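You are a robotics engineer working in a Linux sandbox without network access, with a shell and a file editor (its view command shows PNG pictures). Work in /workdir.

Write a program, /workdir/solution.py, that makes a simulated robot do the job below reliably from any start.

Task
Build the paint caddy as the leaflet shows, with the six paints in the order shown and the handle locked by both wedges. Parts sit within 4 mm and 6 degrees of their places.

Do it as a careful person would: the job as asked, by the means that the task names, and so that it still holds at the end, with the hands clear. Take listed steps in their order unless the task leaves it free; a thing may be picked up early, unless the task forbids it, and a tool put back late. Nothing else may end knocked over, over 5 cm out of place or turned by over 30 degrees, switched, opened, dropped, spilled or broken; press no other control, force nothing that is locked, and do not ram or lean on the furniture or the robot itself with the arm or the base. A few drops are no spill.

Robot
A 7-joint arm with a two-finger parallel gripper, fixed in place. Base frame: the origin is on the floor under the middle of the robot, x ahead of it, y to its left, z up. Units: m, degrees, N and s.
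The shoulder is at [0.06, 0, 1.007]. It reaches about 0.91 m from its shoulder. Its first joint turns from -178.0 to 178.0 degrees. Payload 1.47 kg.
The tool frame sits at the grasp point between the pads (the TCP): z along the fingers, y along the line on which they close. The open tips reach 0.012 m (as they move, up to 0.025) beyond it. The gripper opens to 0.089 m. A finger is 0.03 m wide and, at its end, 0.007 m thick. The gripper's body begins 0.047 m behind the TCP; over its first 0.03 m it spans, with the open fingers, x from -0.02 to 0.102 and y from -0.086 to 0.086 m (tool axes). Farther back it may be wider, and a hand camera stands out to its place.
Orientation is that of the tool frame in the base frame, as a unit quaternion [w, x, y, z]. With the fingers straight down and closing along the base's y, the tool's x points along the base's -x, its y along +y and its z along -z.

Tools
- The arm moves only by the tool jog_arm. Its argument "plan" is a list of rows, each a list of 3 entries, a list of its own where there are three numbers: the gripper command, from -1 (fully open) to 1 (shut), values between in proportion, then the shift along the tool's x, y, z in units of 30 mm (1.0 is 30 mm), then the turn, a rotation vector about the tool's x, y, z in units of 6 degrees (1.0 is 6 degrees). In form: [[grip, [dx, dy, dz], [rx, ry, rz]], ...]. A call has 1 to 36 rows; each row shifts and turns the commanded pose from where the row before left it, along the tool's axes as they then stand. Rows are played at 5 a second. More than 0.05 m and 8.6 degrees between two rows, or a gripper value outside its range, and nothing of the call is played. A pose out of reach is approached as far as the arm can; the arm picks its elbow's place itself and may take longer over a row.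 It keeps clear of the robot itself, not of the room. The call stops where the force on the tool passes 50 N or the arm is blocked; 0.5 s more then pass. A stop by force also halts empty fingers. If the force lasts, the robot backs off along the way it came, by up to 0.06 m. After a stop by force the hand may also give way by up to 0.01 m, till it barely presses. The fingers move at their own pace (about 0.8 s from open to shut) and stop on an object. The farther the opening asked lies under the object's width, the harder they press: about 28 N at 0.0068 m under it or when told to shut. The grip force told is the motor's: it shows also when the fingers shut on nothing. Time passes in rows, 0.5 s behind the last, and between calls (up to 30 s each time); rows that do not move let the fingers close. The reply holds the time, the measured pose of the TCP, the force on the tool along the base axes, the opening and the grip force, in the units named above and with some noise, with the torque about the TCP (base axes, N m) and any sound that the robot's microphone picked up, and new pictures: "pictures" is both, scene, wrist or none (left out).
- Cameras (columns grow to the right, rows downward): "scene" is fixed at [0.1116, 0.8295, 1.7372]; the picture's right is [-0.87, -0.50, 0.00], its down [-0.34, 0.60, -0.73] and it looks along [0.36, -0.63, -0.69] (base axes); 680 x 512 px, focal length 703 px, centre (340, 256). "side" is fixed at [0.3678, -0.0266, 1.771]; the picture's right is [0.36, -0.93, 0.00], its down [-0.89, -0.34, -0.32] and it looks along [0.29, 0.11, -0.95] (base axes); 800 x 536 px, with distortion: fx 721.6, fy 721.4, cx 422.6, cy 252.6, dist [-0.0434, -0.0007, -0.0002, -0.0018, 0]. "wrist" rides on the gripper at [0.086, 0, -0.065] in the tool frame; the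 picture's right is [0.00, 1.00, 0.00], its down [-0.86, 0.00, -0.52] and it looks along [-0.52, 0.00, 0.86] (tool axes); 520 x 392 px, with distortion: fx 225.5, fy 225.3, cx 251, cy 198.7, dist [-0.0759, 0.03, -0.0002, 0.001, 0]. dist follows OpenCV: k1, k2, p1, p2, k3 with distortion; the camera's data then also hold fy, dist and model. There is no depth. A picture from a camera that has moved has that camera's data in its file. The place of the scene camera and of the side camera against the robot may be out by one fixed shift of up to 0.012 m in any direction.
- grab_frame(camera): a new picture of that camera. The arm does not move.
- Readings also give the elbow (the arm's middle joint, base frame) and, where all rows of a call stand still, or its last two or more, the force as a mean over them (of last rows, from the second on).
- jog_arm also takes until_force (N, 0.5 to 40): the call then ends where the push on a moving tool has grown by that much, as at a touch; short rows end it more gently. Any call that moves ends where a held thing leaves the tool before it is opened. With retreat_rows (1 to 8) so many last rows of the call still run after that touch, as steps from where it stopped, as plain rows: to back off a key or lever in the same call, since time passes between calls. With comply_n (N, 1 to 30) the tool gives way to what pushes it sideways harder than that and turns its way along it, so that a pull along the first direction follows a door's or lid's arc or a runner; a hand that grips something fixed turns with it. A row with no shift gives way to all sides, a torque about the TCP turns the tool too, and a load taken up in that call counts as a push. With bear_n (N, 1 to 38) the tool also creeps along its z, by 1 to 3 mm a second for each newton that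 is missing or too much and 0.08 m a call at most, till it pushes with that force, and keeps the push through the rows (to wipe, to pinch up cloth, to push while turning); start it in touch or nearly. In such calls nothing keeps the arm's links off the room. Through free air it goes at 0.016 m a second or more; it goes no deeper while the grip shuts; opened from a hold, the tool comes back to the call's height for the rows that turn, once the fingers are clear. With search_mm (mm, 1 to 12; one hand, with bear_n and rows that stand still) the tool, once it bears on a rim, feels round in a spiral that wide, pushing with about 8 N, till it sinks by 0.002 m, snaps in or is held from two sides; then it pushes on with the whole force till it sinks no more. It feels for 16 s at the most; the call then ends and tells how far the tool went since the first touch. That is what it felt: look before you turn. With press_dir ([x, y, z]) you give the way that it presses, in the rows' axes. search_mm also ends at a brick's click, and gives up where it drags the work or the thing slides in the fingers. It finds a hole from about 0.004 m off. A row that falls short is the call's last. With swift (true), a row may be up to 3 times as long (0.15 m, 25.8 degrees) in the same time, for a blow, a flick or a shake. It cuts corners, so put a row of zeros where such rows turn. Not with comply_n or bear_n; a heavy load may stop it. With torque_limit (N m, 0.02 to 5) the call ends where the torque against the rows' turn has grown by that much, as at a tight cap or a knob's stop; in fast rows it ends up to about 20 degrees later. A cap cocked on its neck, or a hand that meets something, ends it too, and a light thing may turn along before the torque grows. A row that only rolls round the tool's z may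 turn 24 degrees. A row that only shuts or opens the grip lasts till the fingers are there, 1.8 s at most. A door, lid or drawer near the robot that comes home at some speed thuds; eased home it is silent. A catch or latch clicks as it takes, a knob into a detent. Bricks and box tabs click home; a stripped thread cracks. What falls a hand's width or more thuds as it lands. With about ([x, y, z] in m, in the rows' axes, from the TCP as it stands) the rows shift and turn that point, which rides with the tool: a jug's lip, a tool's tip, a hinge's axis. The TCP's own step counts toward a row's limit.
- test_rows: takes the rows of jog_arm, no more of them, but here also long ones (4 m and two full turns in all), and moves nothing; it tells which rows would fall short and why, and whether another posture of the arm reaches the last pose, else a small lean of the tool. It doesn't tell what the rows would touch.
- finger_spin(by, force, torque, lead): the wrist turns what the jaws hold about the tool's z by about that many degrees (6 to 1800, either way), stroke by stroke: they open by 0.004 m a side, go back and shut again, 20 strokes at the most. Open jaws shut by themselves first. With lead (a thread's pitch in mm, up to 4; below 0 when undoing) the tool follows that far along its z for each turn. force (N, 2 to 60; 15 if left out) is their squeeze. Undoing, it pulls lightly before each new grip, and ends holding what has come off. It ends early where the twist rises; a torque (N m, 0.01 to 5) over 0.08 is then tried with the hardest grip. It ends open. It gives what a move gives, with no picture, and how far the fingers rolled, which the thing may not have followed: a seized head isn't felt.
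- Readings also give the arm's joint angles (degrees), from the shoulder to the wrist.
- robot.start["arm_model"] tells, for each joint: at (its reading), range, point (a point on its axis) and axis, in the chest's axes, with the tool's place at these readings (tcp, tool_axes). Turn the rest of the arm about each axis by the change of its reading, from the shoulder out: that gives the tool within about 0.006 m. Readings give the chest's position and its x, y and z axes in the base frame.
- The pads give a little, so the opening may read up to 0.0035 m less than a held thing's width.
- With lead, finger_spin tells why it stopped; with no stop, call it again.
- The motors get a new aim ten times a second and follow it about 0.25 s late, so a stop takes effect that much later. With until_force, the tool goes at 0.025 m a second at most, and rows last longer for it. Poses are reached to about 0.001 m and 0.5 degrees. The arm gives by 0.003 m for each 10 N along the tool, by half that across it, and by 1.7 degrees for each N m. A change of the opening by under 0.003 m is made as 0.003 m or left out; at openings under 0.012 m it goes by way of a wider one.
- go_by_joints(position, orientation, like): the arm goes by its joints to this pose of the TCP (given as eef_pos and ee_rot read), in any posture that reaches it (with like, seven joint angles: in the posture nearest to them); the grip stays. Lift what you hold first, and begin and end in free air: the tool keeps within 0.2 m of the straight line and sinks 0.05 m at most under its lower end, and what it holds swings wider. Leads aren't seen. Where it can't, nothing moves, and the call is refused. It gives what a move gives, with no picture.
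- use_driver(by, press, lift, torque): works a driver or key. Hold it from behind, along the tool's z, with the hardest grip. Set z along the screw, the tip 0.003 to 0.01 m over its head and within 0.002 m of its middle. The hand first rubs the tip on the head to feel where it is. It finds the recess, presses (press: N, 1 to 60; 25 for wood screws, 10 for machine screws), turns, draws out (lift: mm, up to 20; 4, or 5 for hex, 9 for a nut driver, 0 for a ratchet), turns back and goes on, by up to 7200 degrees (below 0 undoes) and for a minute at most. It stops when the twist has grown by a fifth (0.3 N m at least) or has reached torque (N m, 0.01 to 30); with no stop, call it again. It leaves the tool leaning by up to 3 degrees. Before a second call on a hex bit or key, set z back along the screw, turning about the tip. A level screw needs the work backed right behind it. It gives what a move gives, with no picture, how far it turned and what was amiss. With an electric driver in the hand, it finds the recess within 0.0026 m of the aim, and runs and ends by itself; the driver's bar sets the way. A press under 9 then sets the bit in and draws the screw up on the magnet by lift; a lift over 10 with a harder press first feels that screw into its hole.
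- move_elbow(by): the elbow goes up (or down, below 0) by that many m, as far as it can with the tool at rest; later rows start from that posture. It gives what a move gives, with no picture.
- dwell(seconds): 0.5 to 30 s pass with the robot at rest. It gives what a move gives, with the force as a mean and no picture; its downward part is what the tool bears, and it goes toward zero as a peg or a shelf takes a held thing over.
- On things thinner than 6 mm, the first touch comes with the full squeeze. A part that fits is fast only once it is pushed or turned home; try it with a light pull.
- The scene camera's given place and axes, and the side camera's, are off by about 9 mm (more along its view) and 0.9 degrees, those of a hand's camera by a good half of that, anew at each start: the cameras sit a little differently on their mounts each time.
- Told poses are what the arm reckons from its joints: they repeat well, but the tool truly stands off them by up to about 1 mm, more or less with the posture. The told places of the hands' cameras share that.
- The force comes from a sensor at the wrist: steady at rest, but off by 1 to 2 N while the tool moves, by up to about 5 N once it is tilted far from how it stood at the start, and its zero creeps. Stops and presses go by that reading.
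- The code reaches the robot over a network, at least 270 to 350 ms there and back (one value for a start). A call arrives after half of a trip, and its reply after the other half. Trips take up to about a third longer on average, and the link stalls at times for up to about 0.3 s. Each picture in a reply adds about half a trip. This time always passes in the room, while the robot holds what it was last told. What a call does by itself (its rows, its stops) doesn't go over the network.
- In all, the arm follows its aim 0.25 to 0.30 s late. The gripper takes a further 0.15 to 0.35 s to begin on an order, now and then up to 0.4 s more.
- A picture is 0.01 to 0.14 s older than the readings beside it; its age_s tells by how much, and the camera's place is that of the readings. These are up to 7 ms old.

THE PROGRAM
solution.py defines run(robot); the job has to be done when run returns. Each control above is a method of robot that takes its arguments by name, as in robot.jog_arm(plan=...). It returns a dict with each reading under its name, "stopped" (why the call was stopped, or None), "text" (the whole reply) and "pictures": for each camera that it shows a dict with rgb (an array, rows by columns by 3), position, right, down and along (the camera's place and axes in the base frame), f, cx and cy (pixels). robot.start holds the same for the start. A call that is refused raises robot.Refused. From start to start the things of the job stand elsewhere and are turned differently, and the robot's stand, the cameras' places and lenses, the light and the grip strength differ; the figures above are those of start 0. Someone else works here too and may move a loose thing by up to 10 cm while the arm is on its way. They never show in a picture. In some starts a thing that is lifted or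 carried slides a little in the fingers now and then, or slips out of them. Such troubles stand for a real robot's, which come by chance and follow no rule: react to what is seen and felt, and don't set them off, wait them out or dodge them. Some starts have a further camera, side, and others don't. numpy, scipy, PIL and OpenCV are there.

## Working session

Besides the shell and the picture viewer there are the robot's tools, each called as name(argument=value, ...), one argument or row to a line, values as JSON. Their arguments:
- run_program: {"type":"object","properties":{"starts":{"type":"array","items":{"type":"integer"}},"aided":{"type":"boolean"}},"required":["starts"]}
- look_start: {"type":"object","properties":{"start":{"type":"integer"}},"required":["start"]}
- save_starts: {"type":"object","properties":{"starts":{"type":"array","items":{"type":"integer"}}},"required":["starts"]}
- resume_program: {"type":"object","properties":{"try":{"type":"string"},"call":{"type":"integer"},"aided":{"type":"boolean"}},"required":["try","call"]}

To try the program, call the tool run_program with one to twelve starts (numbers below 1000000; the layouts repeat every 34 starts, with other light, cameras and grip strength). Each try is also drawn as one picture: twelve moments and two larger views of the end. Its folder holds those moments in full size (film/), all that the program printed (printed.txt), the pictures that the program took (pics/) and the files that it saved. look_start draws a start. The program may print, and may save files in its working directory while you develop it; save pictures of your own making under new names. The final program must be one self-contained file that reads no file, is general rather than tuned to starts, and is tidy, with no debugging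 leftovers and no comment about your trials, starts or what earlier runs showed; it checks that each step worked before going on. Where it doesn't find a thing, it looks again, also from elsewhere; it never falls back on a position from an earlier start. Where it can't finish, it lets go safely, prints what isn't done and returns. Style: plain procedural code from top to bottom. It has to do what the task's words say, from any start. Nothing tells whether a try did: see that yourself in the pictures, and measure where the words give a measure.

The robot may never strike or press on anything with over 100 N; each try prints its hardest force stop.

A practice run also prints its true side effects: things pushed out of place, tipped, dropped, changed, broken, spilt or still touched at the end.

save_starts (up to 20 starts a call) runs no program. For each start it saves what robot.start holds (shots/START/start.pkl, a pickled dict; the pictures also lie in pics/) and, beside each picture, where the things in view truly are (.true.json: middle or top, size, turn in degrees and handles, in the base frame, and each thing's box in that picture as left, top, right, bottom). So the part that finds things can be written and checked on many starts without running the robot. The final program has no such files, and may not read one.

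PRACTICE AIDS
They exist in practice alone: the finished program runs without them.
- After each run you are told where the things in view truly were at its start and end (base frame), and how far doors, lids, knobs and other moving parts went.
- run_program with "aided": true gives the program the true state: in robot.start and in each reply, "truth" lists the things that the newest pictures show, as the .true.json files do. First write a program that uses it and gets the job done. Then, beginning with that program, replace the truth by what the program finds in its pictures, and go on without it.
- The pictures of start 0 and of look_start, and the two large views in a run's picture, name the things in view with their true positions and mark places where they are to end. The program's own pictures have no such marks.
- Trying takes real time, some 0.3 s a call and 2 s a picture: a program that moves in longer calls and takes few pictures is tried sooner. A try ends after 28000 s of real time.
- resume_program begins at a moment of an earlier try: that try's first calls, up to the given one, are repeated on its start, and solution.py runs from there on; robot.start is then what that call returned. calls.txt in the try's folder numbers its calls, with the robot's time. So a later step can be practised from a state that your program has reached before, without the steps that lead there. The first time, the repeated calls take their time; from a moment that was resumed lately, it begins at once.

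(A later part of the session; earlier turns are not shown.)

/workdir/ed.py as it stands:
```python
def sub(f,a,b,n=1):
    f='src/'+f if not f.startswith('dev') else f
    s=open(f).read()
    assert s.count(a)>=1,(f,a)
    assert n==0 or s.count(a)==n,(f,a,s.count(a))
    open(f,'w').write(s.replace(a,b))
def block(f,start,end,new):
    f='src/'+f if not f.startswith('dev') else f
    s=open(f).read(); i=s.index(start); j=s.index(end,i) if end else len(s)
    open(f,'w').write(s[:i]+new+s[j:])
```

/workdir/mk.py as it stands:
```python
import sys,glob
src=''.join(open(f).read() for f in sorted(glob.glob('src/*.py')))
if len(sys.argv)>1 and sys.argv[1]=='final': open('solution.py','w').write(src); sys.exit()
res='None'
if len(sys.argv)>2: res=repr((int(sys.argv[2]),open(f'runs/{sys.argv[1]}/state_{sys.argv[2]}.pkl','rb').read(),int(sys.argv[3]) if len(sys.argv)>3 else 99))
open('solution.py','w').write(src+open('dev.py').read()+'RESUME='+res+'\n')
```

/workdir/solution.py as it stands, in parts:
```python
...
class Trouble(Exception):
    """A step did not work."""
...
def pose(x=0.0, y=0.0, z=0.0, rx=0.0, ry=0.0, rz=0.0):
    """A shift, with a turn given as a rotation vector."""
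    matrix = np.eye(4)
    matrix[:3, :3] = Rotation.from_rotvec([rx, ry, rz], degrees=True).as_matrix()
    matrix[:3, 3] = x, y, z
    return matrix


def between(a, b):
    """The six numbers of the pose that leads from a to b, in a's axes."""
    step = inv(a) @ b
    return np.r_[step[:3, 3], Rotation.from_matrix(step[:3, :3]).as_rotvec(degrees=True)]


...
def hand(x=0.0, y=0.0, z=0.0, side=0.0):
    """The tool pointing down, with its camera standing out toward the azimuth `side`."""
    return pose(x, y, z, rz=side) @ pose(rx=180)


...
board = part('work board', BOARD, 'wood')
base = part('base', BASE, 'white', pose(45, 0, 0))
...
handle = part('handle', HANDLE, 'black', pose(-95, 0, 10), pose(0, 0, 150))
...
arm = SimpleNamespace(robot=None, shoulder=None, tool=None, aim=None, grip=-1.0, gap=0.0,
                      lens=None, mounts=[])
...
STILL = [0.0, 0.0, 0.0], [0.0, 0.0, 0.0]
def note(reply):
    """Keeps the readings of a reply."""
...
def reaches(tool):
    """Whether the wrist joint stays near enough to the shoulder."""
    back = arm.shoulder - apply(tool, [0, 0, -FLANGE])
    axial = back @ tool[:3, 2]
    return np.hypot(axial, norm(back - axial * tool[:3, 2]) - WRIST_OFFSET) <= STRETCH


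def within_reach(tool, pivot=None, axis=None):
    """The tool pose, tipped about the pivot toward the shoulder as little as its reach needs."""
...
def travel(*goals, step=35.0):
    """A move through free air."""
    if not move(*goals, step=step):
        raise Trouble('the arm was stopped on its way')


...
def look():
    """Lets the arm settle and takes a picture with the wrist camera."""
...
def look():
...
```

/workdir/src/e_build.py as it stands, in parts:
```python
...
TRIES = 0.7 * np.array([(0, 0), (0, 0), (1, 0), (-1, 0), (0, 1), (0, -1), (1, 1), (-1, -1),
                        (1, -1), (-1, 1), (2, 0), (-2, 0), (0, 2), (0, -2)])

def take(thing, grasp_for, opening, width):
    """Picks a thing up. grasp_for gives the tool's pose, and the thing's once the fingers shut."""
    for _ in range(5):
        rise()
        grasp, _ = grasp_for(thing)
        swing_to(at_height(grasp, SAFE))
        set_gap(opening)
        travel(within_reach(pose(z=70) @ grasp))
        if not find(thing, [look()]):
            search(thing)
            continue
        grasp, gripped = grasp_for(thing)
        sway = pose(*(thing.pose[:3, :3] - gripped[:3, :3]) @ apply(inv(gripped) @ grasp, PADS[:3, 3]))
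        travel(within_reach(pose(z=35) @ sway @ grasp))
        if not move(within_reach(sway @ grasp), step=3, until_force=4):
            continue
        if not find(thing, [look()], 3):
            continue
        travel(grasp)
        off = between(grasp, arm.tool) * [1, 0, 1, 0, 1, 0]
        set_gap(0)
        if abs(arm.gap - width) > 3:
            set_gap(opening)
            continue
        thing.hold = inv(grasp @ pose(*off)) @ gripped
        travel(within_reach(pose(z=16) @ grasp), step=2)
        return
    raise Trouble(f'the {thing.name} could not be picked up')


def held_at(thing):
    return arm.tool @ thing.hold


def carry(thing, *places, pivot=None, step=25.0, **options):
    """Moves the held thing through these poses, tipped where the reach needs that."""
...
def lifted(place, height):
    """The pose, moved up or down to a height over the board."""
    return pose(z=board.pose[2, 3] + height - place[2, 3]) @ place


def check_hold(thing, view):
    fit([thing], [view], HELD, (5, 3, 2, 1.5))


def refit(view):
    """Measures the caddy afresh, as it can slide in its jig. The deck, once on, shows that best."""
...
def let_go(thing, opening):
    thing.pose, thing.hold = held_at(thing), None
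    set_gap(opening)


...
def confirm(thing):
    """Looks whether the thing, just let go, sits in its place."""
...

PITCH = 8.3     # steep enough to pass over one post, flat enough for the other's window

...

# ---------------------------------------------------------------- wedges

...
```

View /workdir/pics/a.png

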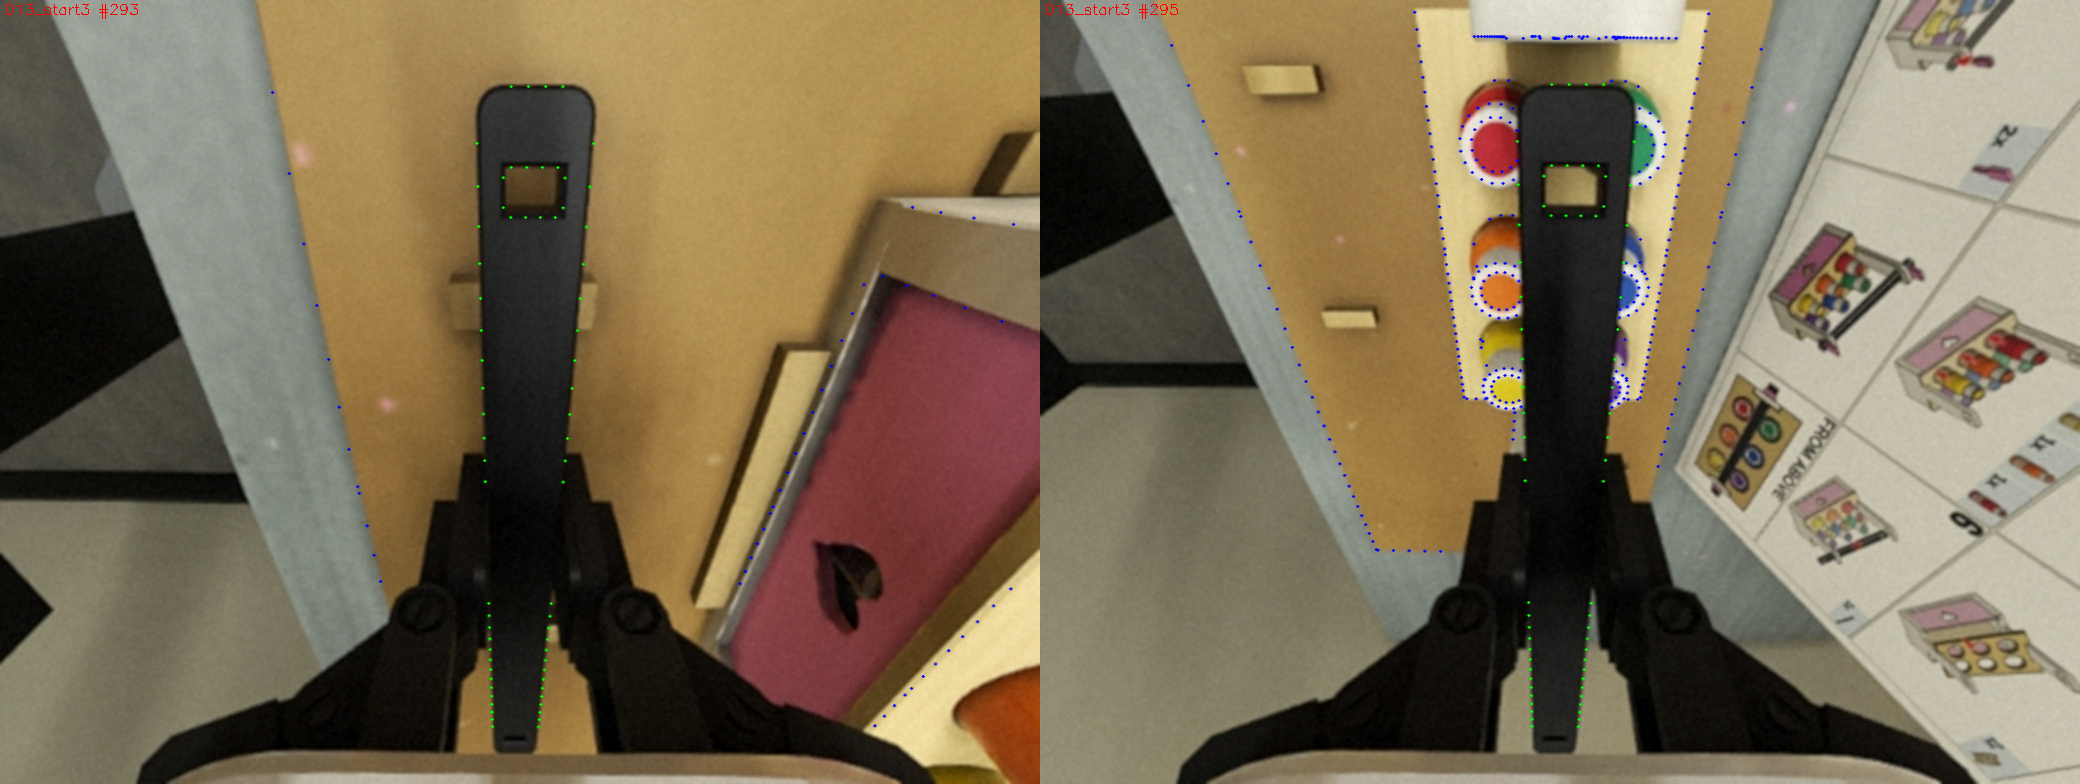

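```bash
cd /workdir && grep -n "shut\|=====\|STOP" runs/012_start3/printed.txt | cut -c1-210 | sed -n 1,70p
```

```text
2:#21 t47 ===== front side
5:#30 t68   shut 6.0 27.5 [0.5, 0.1, -0.1]
17:#42 t98   move STOP [-46.99   0.21   9.29  -0.03   0.25   0.12] err [ 0.23  0.26 -0.    0.25 -0.03 -0.12] F [0.8, -0.1, 0.2] [0.01, 0.1, 0.01]  
21:#46 t104 ===== back side
24:#57 t126   shut 6.0 27.4 [0.9, 0.3, -0.4]
34:#67 t149   move STOP [47.88  0.26 58.53 -0.05 -0.24  0.02] err [ 0.3   0.64  0.03 -0.24 -0.05 -0.02] F [0.0, -0.3, 0.0] [0.09, 0.09, 0.04]  
38:#71 t155   move STOP [47.77  0.01 58.23 -0.03 -0.14  0.03] err [ 0.04  0.63  0.03 -0.14 -0.03 -0.03] F [0.1, 0.1, -0.4] [0.02, 0.12, 0.04]  
41:#75 t161   move STOP [48.17  0.65 58.87  0.02 -0.13  0.07] err [ 0.63  0.34  0.01 -0.13  0.02 -0.07] F [0.1, 0.2, 0.0] [0.0, 0.12, 0.04]  
46:#81 t175   move STOP [47.61  0.22  8.78  0.06 -0.04 -0.  ] err [ 0.16  0.57 -0.05 -0.04  0.06  0.  ] F [0.3, -0.3, 0.4] [0.07, 0.08, 0.02]  
50:#85 t181 ===== divider
53:#96 t199   shut 6.0 27.2 [0.4, 0.3, 0.0]
65:#108 t229   move STOP [ 0.73 -0.11  9.14  0.05 -0.06  0.17] err [-0.15  0.75  0.05 -0.06  0.05 -0.17] F [0.4, -0.3, 0.1] [0.13, 0.09, 0.02]  
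70:#112 t235 ===== deck
73:#123 t255   shut 48.9 27.2 [1.0, 0.0, 0.1]
86:#136 t287 ===== green paint
89:#147 t306   shut 25.5 27.6 [0.7, 0.0, -0.4]
102:#160 t336 ===== blue paint
105:#171 t356   shut 25.2 27.7 [0.8, -0.2, -0.3]
118:#184 t385 ===== purple paint
121:#195 t405   shut 25.5 28.6 [1.3, 0.1, -0.1]
130:#204 t429   move STOP [ 24.59 -52.43   9.15  -0.17   0.35  -0.1 ] err [ 0.51  0.29 -0.03  0.11 -0.07 -0.03] F [0.8, 0.2, -0.3] [0.0, 0.12, 0.01]  
134:#208 t435 ===== red paint
137:#219 t456   shut 25.2 27.4 [0.8, 0.2, -0.1]
146:#228 t480   move STOP [-22.17  54.46   9.45  -0.1    0.09   0.07] err [-0.29 -0.3  -0.    0.14 -0.01 -0.15] F [0.8, 0.1, 0.0] [0.01, 0.09, 0.01]  
150:#232 t486 ===== orange paint
153:#243 t506   shut 25.5 27.8 [0.5, -0.1, -0.1]
162:#252 t528   move STOP [-23.76   0.15   9.1   -0.13   0.24   0.16] err [-0.62  0.19  0.03 -0.03 -0.01 -0.21] F [0.6, -0.1, 0.1] [0.01, 0.07, 0.01]  
166:#256 t534 ===== yellow paint
169:#267 t554   shut 25.5 28.4 [0.7, 0.1, -0.4]
178:#276 t577   move STOP [-21.98 -52.47   9.64  -0.07   0.31  -0.77] err [ 0.6   0.2  -0.04  0.08  0.03  0.18] F [1.0, 0.1, 0.0] [0.01, 0.11, 0.02]  
182:#280 t582 ===== handle
187:#300 t615   shut 18.0 27.4 [0.8, 0.1, -0.1]
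194:#306 t632   move STOP [ -0.31 -18.97 167.32  -8.09   0.05  -0.24] err [-0.01 -0.2  -0.48  0.07  0.21  0.24] F [1.1, -0.9, 1.0] [0.11, 0.01, -0.07]  
199:#310 t640   move STOP [  0.17 -22.97 167.57  -8.11  -0.04  -0.07] err [-0.02  0.19 -0.15 -0.03  0.19  0.07] F [1.6, -0.7, 0.1] [0.01, 0.1, -0.08]  
206:#314 t648   move STOP [  0.31 -19.05 167.24  -7.84  -0.11  -0.15] err [-0.04 -0.37 -0.48 -0.1   0.46  0.16] F [0.9, -0.3, 0.2] [0.02, 0.08, -0.03]  
211:#318 t655   move STOP [ -0.77 -23.19 168.22  -8.37  -0.02  -0.43] err [ 0.02  0.09 -0.67  0.01 -0.07  0.43] F [1.5, -0.4, 0.2] [0.01, 0.04, -0.08]  
216:#322 t663   move STOP [ -0.02 -19.62 168.33  -8.25   0.06  -0.24] err [-0.    0.09 -0.64  0.08  0.05  0.23] F [1.5, -0.6, 0.6] [0.1, 0.11, -0.07]  
220:#326 t670   move STOP [ -0.43 -26.34 167.07  -8.47  -0.02  -0.37] err [-0.01 -0.29  0.26  0.01 -0.17  0.37] F [0.8, -0.4, -0.3] [-0.04, 0.11, -0.02]  
226:#330 t678   move STOP [  0.68 -20.6  168.31  -8.28  -0.18  -0.04] err [-0.03 -0.06 -0.46 -0.18  0.02  0.05] F [1.0, 0.4, 0.9] [0.07, 0.09, -0.04]  
231:#334 t685   move STOP [ -0.42 -26.78 166.22  -8.5   -0.1    0.07] err [ 0.08  0.22  1.18 -0.11 -0.2  -0.06] F [1.2, -1.1, -0.4] [-0.01, 0.11, -0.05]  
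238:#338 t692   move STOP [  0.75 -26.1  166.35  -8.48  -0.1    0.12] err [ 0.01 -0.03  0.95 -0.11 -0.18 -0.11] F [1.0, -0.6, -0.4] [-0.03, 0.1, -0.03]  
246:#342 t699   move STOP [ -0.33 -26.68 167.65  -8.48  -0.09   0.06] err [ 0.03  0.32  1.14 -0.1  -0.18 -0.05] F [0.8, -0.8, -0.4] [-0.05, 0.06, -0.05]  
251:#346 t706   move STOP [  1.49 -26.74 166.41  -8.32  -0.09   0.07] err [-0.    0.03  1.63 -0.09 -0.02 -0.06] F [0.6, -0.7, -0.2] [-0.05, 0.07, -0.02]  
257:#350 t712   move STOP [ -1.51 -26.68 166.95  -8.48  -0.09  -0.04] err [ 0.02 -0.12  1.13 -0.08 -0.18  0.05] F [1.3, -0.9, -0.6] [-0.05, 0.13, -0.06]  
261:#354 t720   move STOP [ -0.13 -18.99 168.3   -8.05  -0.15  -0.33] err [ 0.05 -0.05 -0.07 -0.13  0.25  0.34] F [2.6, 0.8, 0.6] [0.11, 0.04, -0.18]  
269:#358 t727   move STOP [ -0.07 -26.69 165.96  -8.62  -0.08  -0.05] err [-0.03 -0.08  0.76 -0.08 -0.32  0.06] F [1.3, -0.5, -0.2] [-0.17, 0.11, -0.04]  
```

```bash
cd /workdir && cat > /tmp/e1.py <<'EOF'
from ed import *
sub('e_build.py','def take(thing, grasp_for, opening, width):','def take(thing, grasp_for, opening, width, lift=16):')
sub('e_build.py','''        travel(within_reach(pose(z=16) @ grasp), step=2)
''','''        if lift:
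            travel(within_reach(pose(z=lift) @ grasp), step=2)
''')
block('e_build.py','PITCH = 8.3','# ---------------------------------------------------------------- wedges','''def way_in():
    """The base's frame, turned so that the handle comes in along y from the side nearer the robot."""
    return base.pose @ pose(rz=0 if board.pose[1, 3] > arm.shoulder[1] else 180)


def in_window(along, pitch=0.0, yaw=0.0):
    """The handle's pose with its axis through the first window and its middle so far beyond it."""
    return way_in() @ pose(0, -90.5, 157, rx=pitch, rz=-yaw) @ pose(0, along, -6)


def face_the_way(thing):
    """The handle is the same from both ends; its frame is made to point the way that it goes in."""
    if thing.pose[:3, 1] @ way_in()[:3, 1] < 0:
        thing.pose = thing.pose @ pose(rz=180)


def outer_grasp(thing):
    """Behind the middle, so that the handle can go in until it balances on the first sill."""
    face_the_way(thing)
    for lean in range(30):
        hold = pose(0, -25 - lean / 3, 6, rx=-lean) @ hand(z=14, side=-90)
        if reaches(pose(z=5) @ in_window(-126) @ hold):
            return thing.pose @ hold, thing.pose
    raise Trouble('the window is out of reach')


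def inner_grasp(thing):
    """Just inside the first post."""
    face_the_way(thing)
    along = between(thing.pose, in_window(0))[1] + 25
    return thing.pose @ hand(0, along, 20, -90), thing.pose


def slide_handle(place_for, alongs):
    """Pushes the handle along through the windows and gives way to their sides."""
    zero = np.array(note(arm.robot.jog_arm(plan=[[arm.grip, *STILL]]))['ft_force'])
    for along in alongs:
        for _ in range(4):
            free = carry(handle, place_for(along), step=2, until_force=3)
            force = np.array(note(arm.robot.jog_arm(plan=[[arm.grip, *STILL]]))['ft_force']) - zero
            print('   force', force)
            if free:
                break
        else:
            raise Trouble('the handle jams in the windows')


def fit_handle():
    take(handle, outer_grasp, 36, 18)
    check_hold(handle, look())
    carry(handle, lifted(held_at(handle), 200), lifted(in_window(-60), 200))
    view = look()
    check_hold(handle, view)
    refit(view)
    carry(handle, lifted(in_window(-135), 200), in_window(-135))
    for dx, dz in TRIES[:, ::-1] * 1.2:
        carry(handle, in_window(-125), step=4)
        view = look()
        check_hold(handle, view)
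        refit(view)
        shift = pose(dx, 0, dz)
        carry(handle, in_window(-122) @ shift, step=2)
        if carry(handle, in_window(-113) @ shift, step=1, until_force=3):
            break
    else:
        raise Trouble('the handle does not go into the first window')
    slide_handle(lambda along: in_window(along) @ pose(dx / 2, 0, dz / 2), range(-100, 1, 25))
    check_hold(handle, look())
    carry(handle, in_window(0) @ pose(z=-0.8), step=1)
    let_go(handle, 36)
    handle.height = 150
    take(handle, inner_grasp, 36, 18, 1)
    for dx, dz in TRIES[:, ::-1] * 1.2:
        carry(handle, in_window(55), step=3, until_force=4)
        view = look()
        check_hold(handle, view)
        refit(view)
        pitch, yaw = np.degrees(np.array([dz, dx]) / 176)
        carry(handle, in_window(59, pitch, yaw), step=2)
        if carry(handle, in_window(68, pitch, yaw), step=1, until_force=3):
            break
    else:
        raise Trouble('the handle does not go into the second window')
    slide_handle(lambda along: in_window(along, pitch, yaw), [88])
    view = look()
    check_hold(handle, view)
    refit(view)
    carry(handle, in_window(90.5) @ pose(z=-0.5), step=1)
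    let_go(handle, 30)
    if handle.pose[:3, 1] @ base.pose[:3, 1] < 0:
        handle.pose = handle.pose @ pose(rz=180)
    confirm(handle)


''')
EOF
PYTHONPATH=. python /tmp/e1.py && python mk.py 012_start3 280 && python -c "import ast;ast.parse(open('solution.py').read())"
```

```text
(no output)
```

resume_program(
  try="012_start3",
  call=280,
  aided=true,
)

```text
start 3: the program ran to its end; ended at 786 s after 107 calls; force stops 0; side effects: none; picture: runs/014_start3/film.png
truly, at the start (base frame, m): caddy side middle [0.597, 0.315, 0.774], turned -90.0 degrees; caddy side middle [0.652, 0.315, 0.774], turned -90.0 degrees; caddy divider middle [0.707, 0.315, 0.774], turned -90.0 degrees; bottle deck middle [0.675, -0.195, 0.762], turned -90.0 degrees; sealed red paint middle [0.562, -0.265, 0.799], turned -82.0 degrees; sealed orange paint middle [0.492, -0.125, 0.799], turned -104.0 degrees; sealed yellow paint middle [0.562, -0.195, 0.799], turned -70.0 degrees; sealed green paint middle [0.492, -0.265, 0.799], turned -95.0 degrees; sealed blue paint middle [0.562, -0.125, 0.799], turned -78.0 degrees; sealed purple paint middle [0.492, -0.195, 0.799], turned -108.0 degrees; caddy handle middle [0.502, 0.06, 0.765], turned -90.0 degrees; handle wedge middle [0.507, 0.275, 0.778], turned -90.0 degrees; handle wedge middle [0.507, 0.35, 0.778], turned -90.0 degrees; caddy base middle [0.642, 0.06, 0.836], turned -90.0 degrees; paint caddy work board middle [0.597, 0.06, 0.757], turned -90.0 degrees
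truly, at the end (base frame, m): caddy side middle [0.596, 0.06, 0.783], turned -90.0 degrees; caddy side middle [0.69, 0.06, 0.783], turned -90.0 degrees; bottle deck middle [0.643, 0.06, 0.812], turned -90.0 degrees; sealed red paint middle [0.62, 0.115, 0.808], turned -82.0 degrees; sealed orange paint middle [0.619, 0.059, 0.808], turned -105.0 degrees; sealed yellow paint middle [0.62, 0.007, 0.808], turned -70.0 degrees; sealed green paint middle [0.666, 0.115, 0.808], turned -95.0 degrees; sealed blue paint middle [0.668, 0.06, 0.808], turned -78.0 degrees; sealed purple paint middle [0.667, 0.007, 0.808], turned -108.0 degrees; caddy handle middle [0.643, 0.059, 0.905], turned -90.0 degrees; handle wedge middle [0.643, -0.04, 0.914], turned -90.0 degrees; handle wedge middle [0.643, 0.159, 0.914], turned -90.0 degrees; caddy base middle [0.643, 0.06, 0.836], turned -90.0 degrees; paint caddy work board middle [0.597, 0.06, 0.757], turned -90.0 degrees; paint caddy leaflet middle [0.882, 0.02, 0.873], turned -96.0 degrees
uth sealed blue paint [25.  0. 59.] -78.0 0
#364 t740    truth handle wedge [  0.  99. 165.] -90.0 0
#364 t740   fit deck  [-0.17 -0.22  0.18 -0.   -0.   -0.09] sup 0.96 [ 0.14  0.27 60.04 -0.    0.    0.09]
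#364 t740   fit base  [-0.26 -0.62  0.06  0.   -0.   -0.09] sup 0.85 
#364 t740   fit handle  [ 0.01 -0.08 -0.12  0.   -0.    0.01] sup 0.60 [ -0.06  -1.01 149.82  -0.     0.    -0.17]
#364 t740   fit left wedge  [-0.35 -0.07  0.25 -0.1  -0.02  0.62] sup 0.95 [  0.67  99.15 137.66   0.14  -0.14   0.57]
#364 t740 ===== right wedge
#368 t746   fit right wedge  [ 0.24  0.38 -0.01  0.   -0.   -0.28] sup 0.92 [-135.33  215.73    1.93   -0.      0.      1.57]
#370 t751   move ok   [-135.29  215.31   69.49    0.01    0.12    1.89] err [ 0.03  0.42 -0.06  0.01 -0.12 -0.32] F [0.7, 0.7, -0.4] [-0.1, 0.1, 0.01]  
#371 t752   fit right wedge  [ 0.48  0.12  0.03 -0.   -0.   -0.83] sup 0.85 [-134.85  215.16    1.97   -0.      0.      0.74]
#373 t755   shut 6.0 27.7 [0.5, 0.5, -0.3]
#376 t761    truth handle wedge [-136.  215.   68.] -88.0 0
#376 t761   fit right wedge HELD [ 0.85 -0.29  0.    0.   -0.   -0.01] sup 0.42 
#379 t768    truth handle wedge [  -3. -101.  208.] -90.0 0
#379 t768   fit right wedge HELD [-0.42  0.39 -0.   -0.    0.    0.01] sup 0.08 
#379 t768   fit deck  [ 0.19 -0.94  0.06  0.   -0.    0.26] sup 0.93 [ 0.45 -0.32 59.99 -0.    0.    0.35]
#379 t768   fit base  [-0.44  0.18 -0.08 -0.   -0.    0.03] sup 0.82 
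#379 t768   fit handle  [-0.34  0.32 -0.   -0.   -0.   -0.11] sup 0.70 [ -0.4   -0.68 150.08   0.     0.    -0.28]
#381 t775   move ok   [ -0.97 -99.68 154.52   0.12   0.12  -0.32] err [ 0.06 -0.16  0.48  0.12 -0.12  0.32] F [0.8, 0.1, -0.7] [-0.02, 0.14, 0.01]  
#382 t777   move ok   [ -0.67 -99.68 140.22   0.12   0.12  -0.32] err [ 0.36 -0.16 -0.22  0.12 -0.12  0.32] F [0.5, -0.1, -0.5] [0.02, 0.08, 0.02]  
#383 t780   move ok   [ -0.23 -99.78 137.92   0.12   0.    -0.32] err [ 0.66 -0.06 -4.92  0.12 -0.    0.32] F [-1.9, 0.1, 6.8] [0.02, 0.22, 0.01]  
#387 t786    truth handle wedge [   0. -100.  165.] -90.0 0
#387 t786   fit deck  [-0.03  0.03  0.05  0.   -0.   -0.04] sup 0.94 [ 0.41 -0.15 60.13  0.    0.   -0.07]
#387 t786   fit base  [-0.54  0.29 -0.19 -0.   -0.   -0.01] sup 0.84 
#387 t786   fit handle  [ 0.03 -0.41 -0.15  0.   -0.    0.01] sup 0.92 [ -0.37  -1.09 150.04   0.    -0.    -0.28]
#387 t786   fit right wedge  [-0.82 -0.45 -1.11 -0.68 -0.33 -0.29] sup 1.00 [  -0.78 -100.36  136.92   -0.56   -0.32   -0.54]
#387 t786 end
```

```bash
cd /workdir && grep -v "truth sealed\|truth paint\|truth caddy side" runs/014_start3/printed.txt | cut -c1-200 | head -110
```

```text
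#280 t0 ===== handle
#286 t594    truth caddy divider [ 0. -1. 34.] -90.0 0
#286 t594    truth bottle deck [ 0.  0. 63.] -90.0 0
#286 t594    truth caddy handle [-141.    0.   16.] -90.0 0
#286 t594    truth handle wedge [-136.  215.   29.] -90.0 0
#286 t594    truth handle wedge [-136.  290.   29.] -90.0 0
#286 t594    truth caddy base [ 0.  0. 87.] -90.0 0
#286 t594   fit handle  [-0.38 -0.2   0.1  -0.    0.    0.06] sup 0.94 [-139.94    1.75    9.85    0.03   -0.11   -0.44]
#288 t599   move ok   [-140.28  -23.41   29.75    0.12   -0.05  -90.55] err [ 0.15  0.1   0.08 -0.   -0.01  0.12] F [0.4, 0.4, -0.3] [-0.04, 0.08, 0.01]  
#289 t600   fit handle  [-0.03  0.07  0.26 -0.    0.   -0.06] sup 0.84 [-139.97    1.12   10.01    0.04   -0.11   -0.49]
#291 t603   shut 18.0 27.9 [0.4, 0.4, -0.2]
#293 t607    truth caddy handle [-141.    0.   32.] -90.0 0
#293 t607   fit handle HELD [ 0.55  0.08 -0.   -0.    0.   -0.04] sup 0.80 
#295 t612    truth caddy handle [   1. -150.  205.] -90.0 0
#295 t612   fit handle HELD [ 0.15  0.03  0.    0.   -0.   -0.01] sup 0.80 
#295 t612   fit deck  [-1.48 -0.31 -0.01  0.   -0.    0.56] sup 1.00 [ 0.42  0.29 60.02  0.03 -0.11 -0.03]
#295 t612   fit base  [ 0.03  0.12 -0.   -0.    0.   -0.02] sup 0.93 
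#298 t617    truth caddy handle [   2. -215.  156.] -90.0 0
#298 t617   fit handle HELD [ 0.01  0.01  0.    0.   -0.   -0.01] sup 0.85 
#298 t617   fit deck  [ 0. -0.  0. -0.  0. -0.] sup 0.00 [-0.03 -0.12 60.    0.   -0.    0.02]
#298 t617   fit base  [-0.21 -0.02 -0.    0.   -0.   -0.03] sup 0.33 
#300 t621   move ok   [   0.55 -204.46  150.83   -0.08    0.25    0.13] err [ 0.93 -0.69  0.14 -0.25  0.08 -0.13] F [-0.3, -1.4, -0.5] [-0.03, 0.08, 0.08]  
#302 t625   move ok   [   0.33 -190.25  150.83   -0.08    0.25    0.13] err [-0.27 -0.47  0.14 -0.25  0.08 -0.13] F [0.3, 0.0, -0.8] [-0.02, 0.11, 0.03]  
   force [ 0.4 -0.1  0. ]
#304 t630   move ok   [   0.07 -165.15  151.13   -0.08    0.25    0.13] err [-0.38 -0.22 -0.17 -0.25  0.08 -0.13] F [0.7, -0.1, -0.4] [0.02, 0.12, 0.0]  
   force [ 0.8 -0.5  0.1]
#306 t634   move ok   [   0.41 -140.88  151.     -0.16    0.17    0.22] err [ 0.33 -0.56 -0.07 -0.17  0.16 -0.22] F [-0.7, -0.1, -0.6] [-0.04, 0.07, 0.07]  
   force [-0.5  0.1  0.1]
#308 t639   move ok   [   0.12 -115.92  150.57    0.      0.17    0.05] err [ 0.42 -0.2   0.43 -0.17 -0.   -0.05] F [0.2, 0.3, -0.4] [-0.05, 0.04, 0.0]  
   force [ 0.6 -0.1  0.3]
#310 t643   move ok   [  0.26 -91.02 150.98   0.     0.17   0.05] err [ 0.52 -0.34  0.03 -0.17 -0.   -0.05] F [0.1, 0.3, -0.7] [-0.02, 0.07, 0.01]  
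   force [ 0.3 -0.3 -0.3]
#312 t646    truth caddy handle [  0. -91. 157.] -90.0 0
#312 t646   fit handle HELD [-0.04 -0.03 -0.    0.   -0.    0.04] sup 0.79 
#320 t656    truth caddy handle [  0. -91. 156.] -90.0 0
#320 t656   fit handle  [-0.03  1.37  0.05 -0.    0.   -0.04] sup 0.88 [ -0.13 -90.51 150.05  -0.     0.    -0.02]
#322 t661   move ok   [ -0.15 -65.27 169.81  -0.12   0.14 -90.01] err [-0.23  0.03  0.24 -0.17 -0.01 -0.01] F [0.2, 0.3, -0.2] [-0.04, 0.04, 0.02]  
#323 t662   fit handle  [-0.06 -0.24  0.02  0.    0.    0.02] sup 0.97 [ -0.19 -90.74 150.02   0.     0.     0.  ]
#325 t665   shut 18.0 27.4 [0.2, 0.2, -0.1]
#327 t671   move ok   [  0.51 -34.91 151.06   0.     0.17  -0.01] err [-0.59 -0.57 -0.06 -0.17 -0.    0.01] F [0.6, 0.1, -0.7] [0.0, 0.1, 0.0]  
#328 t672    truth caddy handle [  0. -35. 157.] -90.0 0
#328 t672   fit handle HELD [ 0.29  0.16  0.    0.    0.   -0.07] sup 0.87 
#328 t672   fit deck  [ 0.61 -0.04 -0.18  0.    0.   -0.25] sup 0.94 [ 0.82 -0.01 59.82  0.    0.   -0.22]
#328 t672   fit base  [-0.31 -0.06 -0.11  0.   -0.   -0.04] sup 0.70 
#330 t676   move ok   [ -0.15 -22.63 151.17  -0.     0.16   0.32] err [ 0.13  0.24 -0.17 -0.16  0.   -0.32] F [0.9, 0.2, -0.3] [0.01, 0.12, 0.0]  
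#332 t680   move ok   [  0.    -2.43 150.37  -0.     0.16   0.16] err [-0.07  0.01  0.63 -0.16  0.   -0.16] F [0.4, 0.3, -0.1] [-0.03, 0.13, -0.04]  
   force [-0.3  0.1  0.1]
#334 t683    truth caddy handle [  0.  -3. 156.] -90.0 0
#334 t683   fit handle HELD [ 0.    0.24  0.    0.   -0.   -0.13] sup 0.80 
#334 t683   fit deck  [-0.26  0.08 -0.16  0.   -0.    0.05] sup 0.96 [ 0.05  0.14 59.95 -0.    0.    0.09]
#334 t683   fit base  [-0.55 -0.7   0.11  0.   -0.    0.07] sup 0.88 
#339 t690    truth caddy handle [  0.  -1. 156.] -90.0 0
#339 t690   fit deck  [-0.21  0.16 -0.16  0.    0.    0.01] sup 0.96 [ 0.35  0.86 59.73 -0.    0.   -0.07]
#339 t690   fit base  [-0.63 -0.44 -0.09  0.   -0.   -0.09] sup 0.81 
#339 t690   fit handle  [ 0.08 -1.79 -0.02 -0.2   0.03 -0.25] sup 0.79 [  0.45  -1.86 150.68   0.13  -0.14  -0.29]
#339 t690 ===== left wedge
#345 t700   fit left wedge  [ 0.51 -0.    0.01 -0.    0.    0.99] sup 0.97 [-133.69  290.66    2.1    -0.      0.     -1.2 ]
#347 t705   move ok   [-133.71  290.94   69.45    0.01    0.     -1.22] err [-0.03 -0.28  0.15  0.01 -0.    0.02] F [0.5, 0.5, 0.1] [-0.07, 0.08, 0.01]  
#348 t706   fit left wedge  [ 0.36 -0.31  0.01 -0.   -0.    0.84] sup 0.85 [-133.33  290.34    2.1    -0.      0.     -0.36]
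#350 t709   shut 6.0 28.0 [0.4, 0.5, -0.2]
#353 t715    truth handle wedge [-136.  289.   67.] -91.0 0
#353 t715   fit left wedge HELD [-0.32 -0.   -0.    0.   -0.   -0.  ] sup 0.25 
#356 t722    truth handle wedge [ -1.  97. 207.] -90.0 0
#356 t722   fit left wedge HELD [-0.18  0.   -0.   -0.   -0.    0.  ] sup 0.25 
#356 t722   fit deck  [ 0.56  0.19  0.27 -0.   -0.   -0.05] sup 0.95 [ 1.19  0.64 60.36 -0.    0.    0.04]
#356 t722   fit base  [-0.31 -0.49  0.14  0.   -0.   -0.18] sup 0.70 
#356 t722   fit handle  [-0.53  0.93  0.21  0.   -0.    0.11] sup 0.56 [ -0.08  -0.93 150.07  -0.     0.    -0.18]
#358 t729   move ok   [  0.19  98.53 153.64   0.12   0.23  -0.05] err [ 0.21 -0.02  1.36  0.12 -0.23  0.05] F [0.6, 0.5, -0.6] [-0.08, 0.1, 0.01]  
#359 t731   move ok   [  0.22  98.54 138.84   0.12   0.11  -0.05] err [ 0.11 -0.02  1.16  0.12 -0.11  0.05] F [0.8, 0.2, -0.5] [-0.03, 0.14, 0.01]  
#360 t733   move ok   [  0.89  98.87 137.34   0.24  -0.12  -0.05] err [ 0.52 -0.22 -4.34  0.24  0.12  0.05] F [-0.7, 0.6, 7.6] [-0.07, 0.23, 0.01]  
#364 t740    truth handle wedge [  0.  99. 165.] -90.0 0
#364 t740   fit deck  [-0.17 -0.22  0.18 -0.   -0.   -0.09] sup 0.96 [ 0.14  0.27 60.04 -0.    0.    0.09]
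#364 t740   fit base  [-0.26 -0.62  0.06  0.   -0.   -0.09] sup 0.85 
#364 t740   fit handle  [ 0.01 -0.08 -0.12  0.   -0.    0.01] sup 0.60 [ -0.06  -1.01 149.82  -0.     0.    -0.17]
#364 t740   fit left wedge  [-0.35 -0.07  0.25 -0.1  -0.02  0.62] sup 0.95 [  0.67  99.15 137.66   0.14  -0.14   0.57]
#364 t740 ===== right wedge
#368 t746   fit right wedge  [ 0.24  0.38 -0.01  0.   -0.   -0.28] sup 0.92 [-135.33  215.73    1.93   -0.      0.      1.57]
#370 t751   move ok   [-135.29  215.31   69.49    0.01    0.12    1.89] err [ 0.03  0.42 -0.06  0.01 -0.12 -0.32] F [0.7, 0.7, -0.4] [-0.1, 0.1, 0.01]  
#371 t752   fit right wedge  [ 0.48  0.12  0.03 -0.   -0.   -0.83] sup 0.85 [-134.85  215.16    1.97   -0.      0.      0.74]
#373 t755   shut 6.0 27.7 [0.5, 0.5, -0.3]
#376 t761    truth handle wedge [-136.  215.   68.] -88.0 0
#376 t761   fit right wedge HELD [ 0.85 -0.29  0.    0.   -0.   -0.01] sup 0.42 
#379 t768    truth handle wedge [  -3. -101.  208.] -90.0 0
#379 t768   fit right wedge HELD [-0.42  0.39 -0.   -0.    0.    0.01] sup 0.08 
#379 t768   fit deck  [ 0.19 -0.94  0.06  0.   -0.    0.26] sup 0.93 [ 0.45 -0.32 59.99 -0.    0.    0.35]
#379 t768   fit base  [-0.44  0.18 -0.08 -0.   -0.    0.03] sup 0.82 
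#379 t768   fit handle  [-0.34  0.32 -0.   -0.   -0.   -0.11] sup 0.70 [ -0.4   -0.68 150.08   0.     0.    -0.28]
#381 t775   move ok   [ -0.97 -99.68 154.52   0.12   0.12  -0.32] err [ 0.06 -0.16  0.48  0.12 -0.12  0.32] F [0.8, 0.1, -0.7] [-0.02, 0.14, 0.01]  
#382 t777   move ok   [ -0.67 -99.68 140.22   0.12   0.12  -0.32] err [ 0.36 -0.16 -0.22  0.12 -0.12  0.32] F [0.5, -0.1, -0.5] [0.02, 0.08, 0.02]  
#383 t780   move ok   [ -0.23 -99.78 137.92   0.12   0.    -0.32] err [ 0.66 -0.06 -4.92  0.12 -0.    0.32] F [-1.9, 0.1, 6.8] [0.02, 0.22, 0.01]  
#387 t786    truth handle wedge [   0. -100.  165.] -90.0 0
#387 t786   fit deck  [-0.03  0.03  0.05  0.   -0.   -0.04] sup 0.94 [ 0.41 -0.15 60.13  0.    0.   -0.07]
#387 t786   fit base  [-0.54  0.29 -0.19 -0.   -0.   -0.01] sup 0.84 
#387 t786   fit handle  [ 0.03 -0.41 -0.15  0.   -0.    0.01] sup 0.92 [ -0.37  -1.09 150.04   0.    -0.    -0.28]
#387 t786   fit right wedge  [-0.82 -0.45 -1.11 -0.68 -0.33 -0.29] sup 1.00 [  -0.78 -100.36  136.92   -0.56   -0.32   -0.54]
#387 t786 end
```

View /workdir/runs/014_start3/film.png

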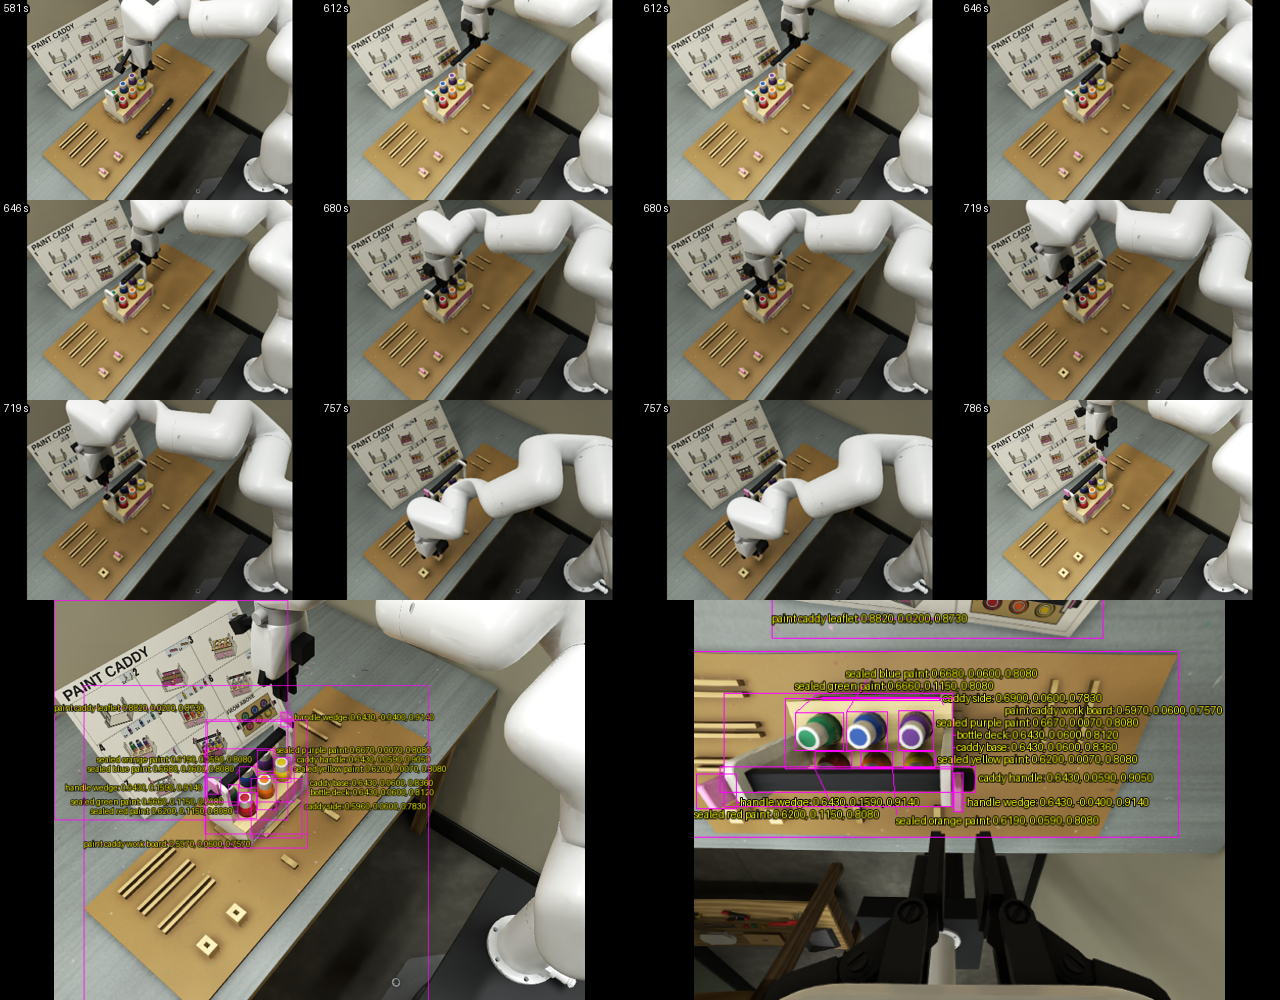

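```bash
cd /workdir && python dv.py 014_start3 1.8 2 348 353 379 387
```

```text
(no output)
```

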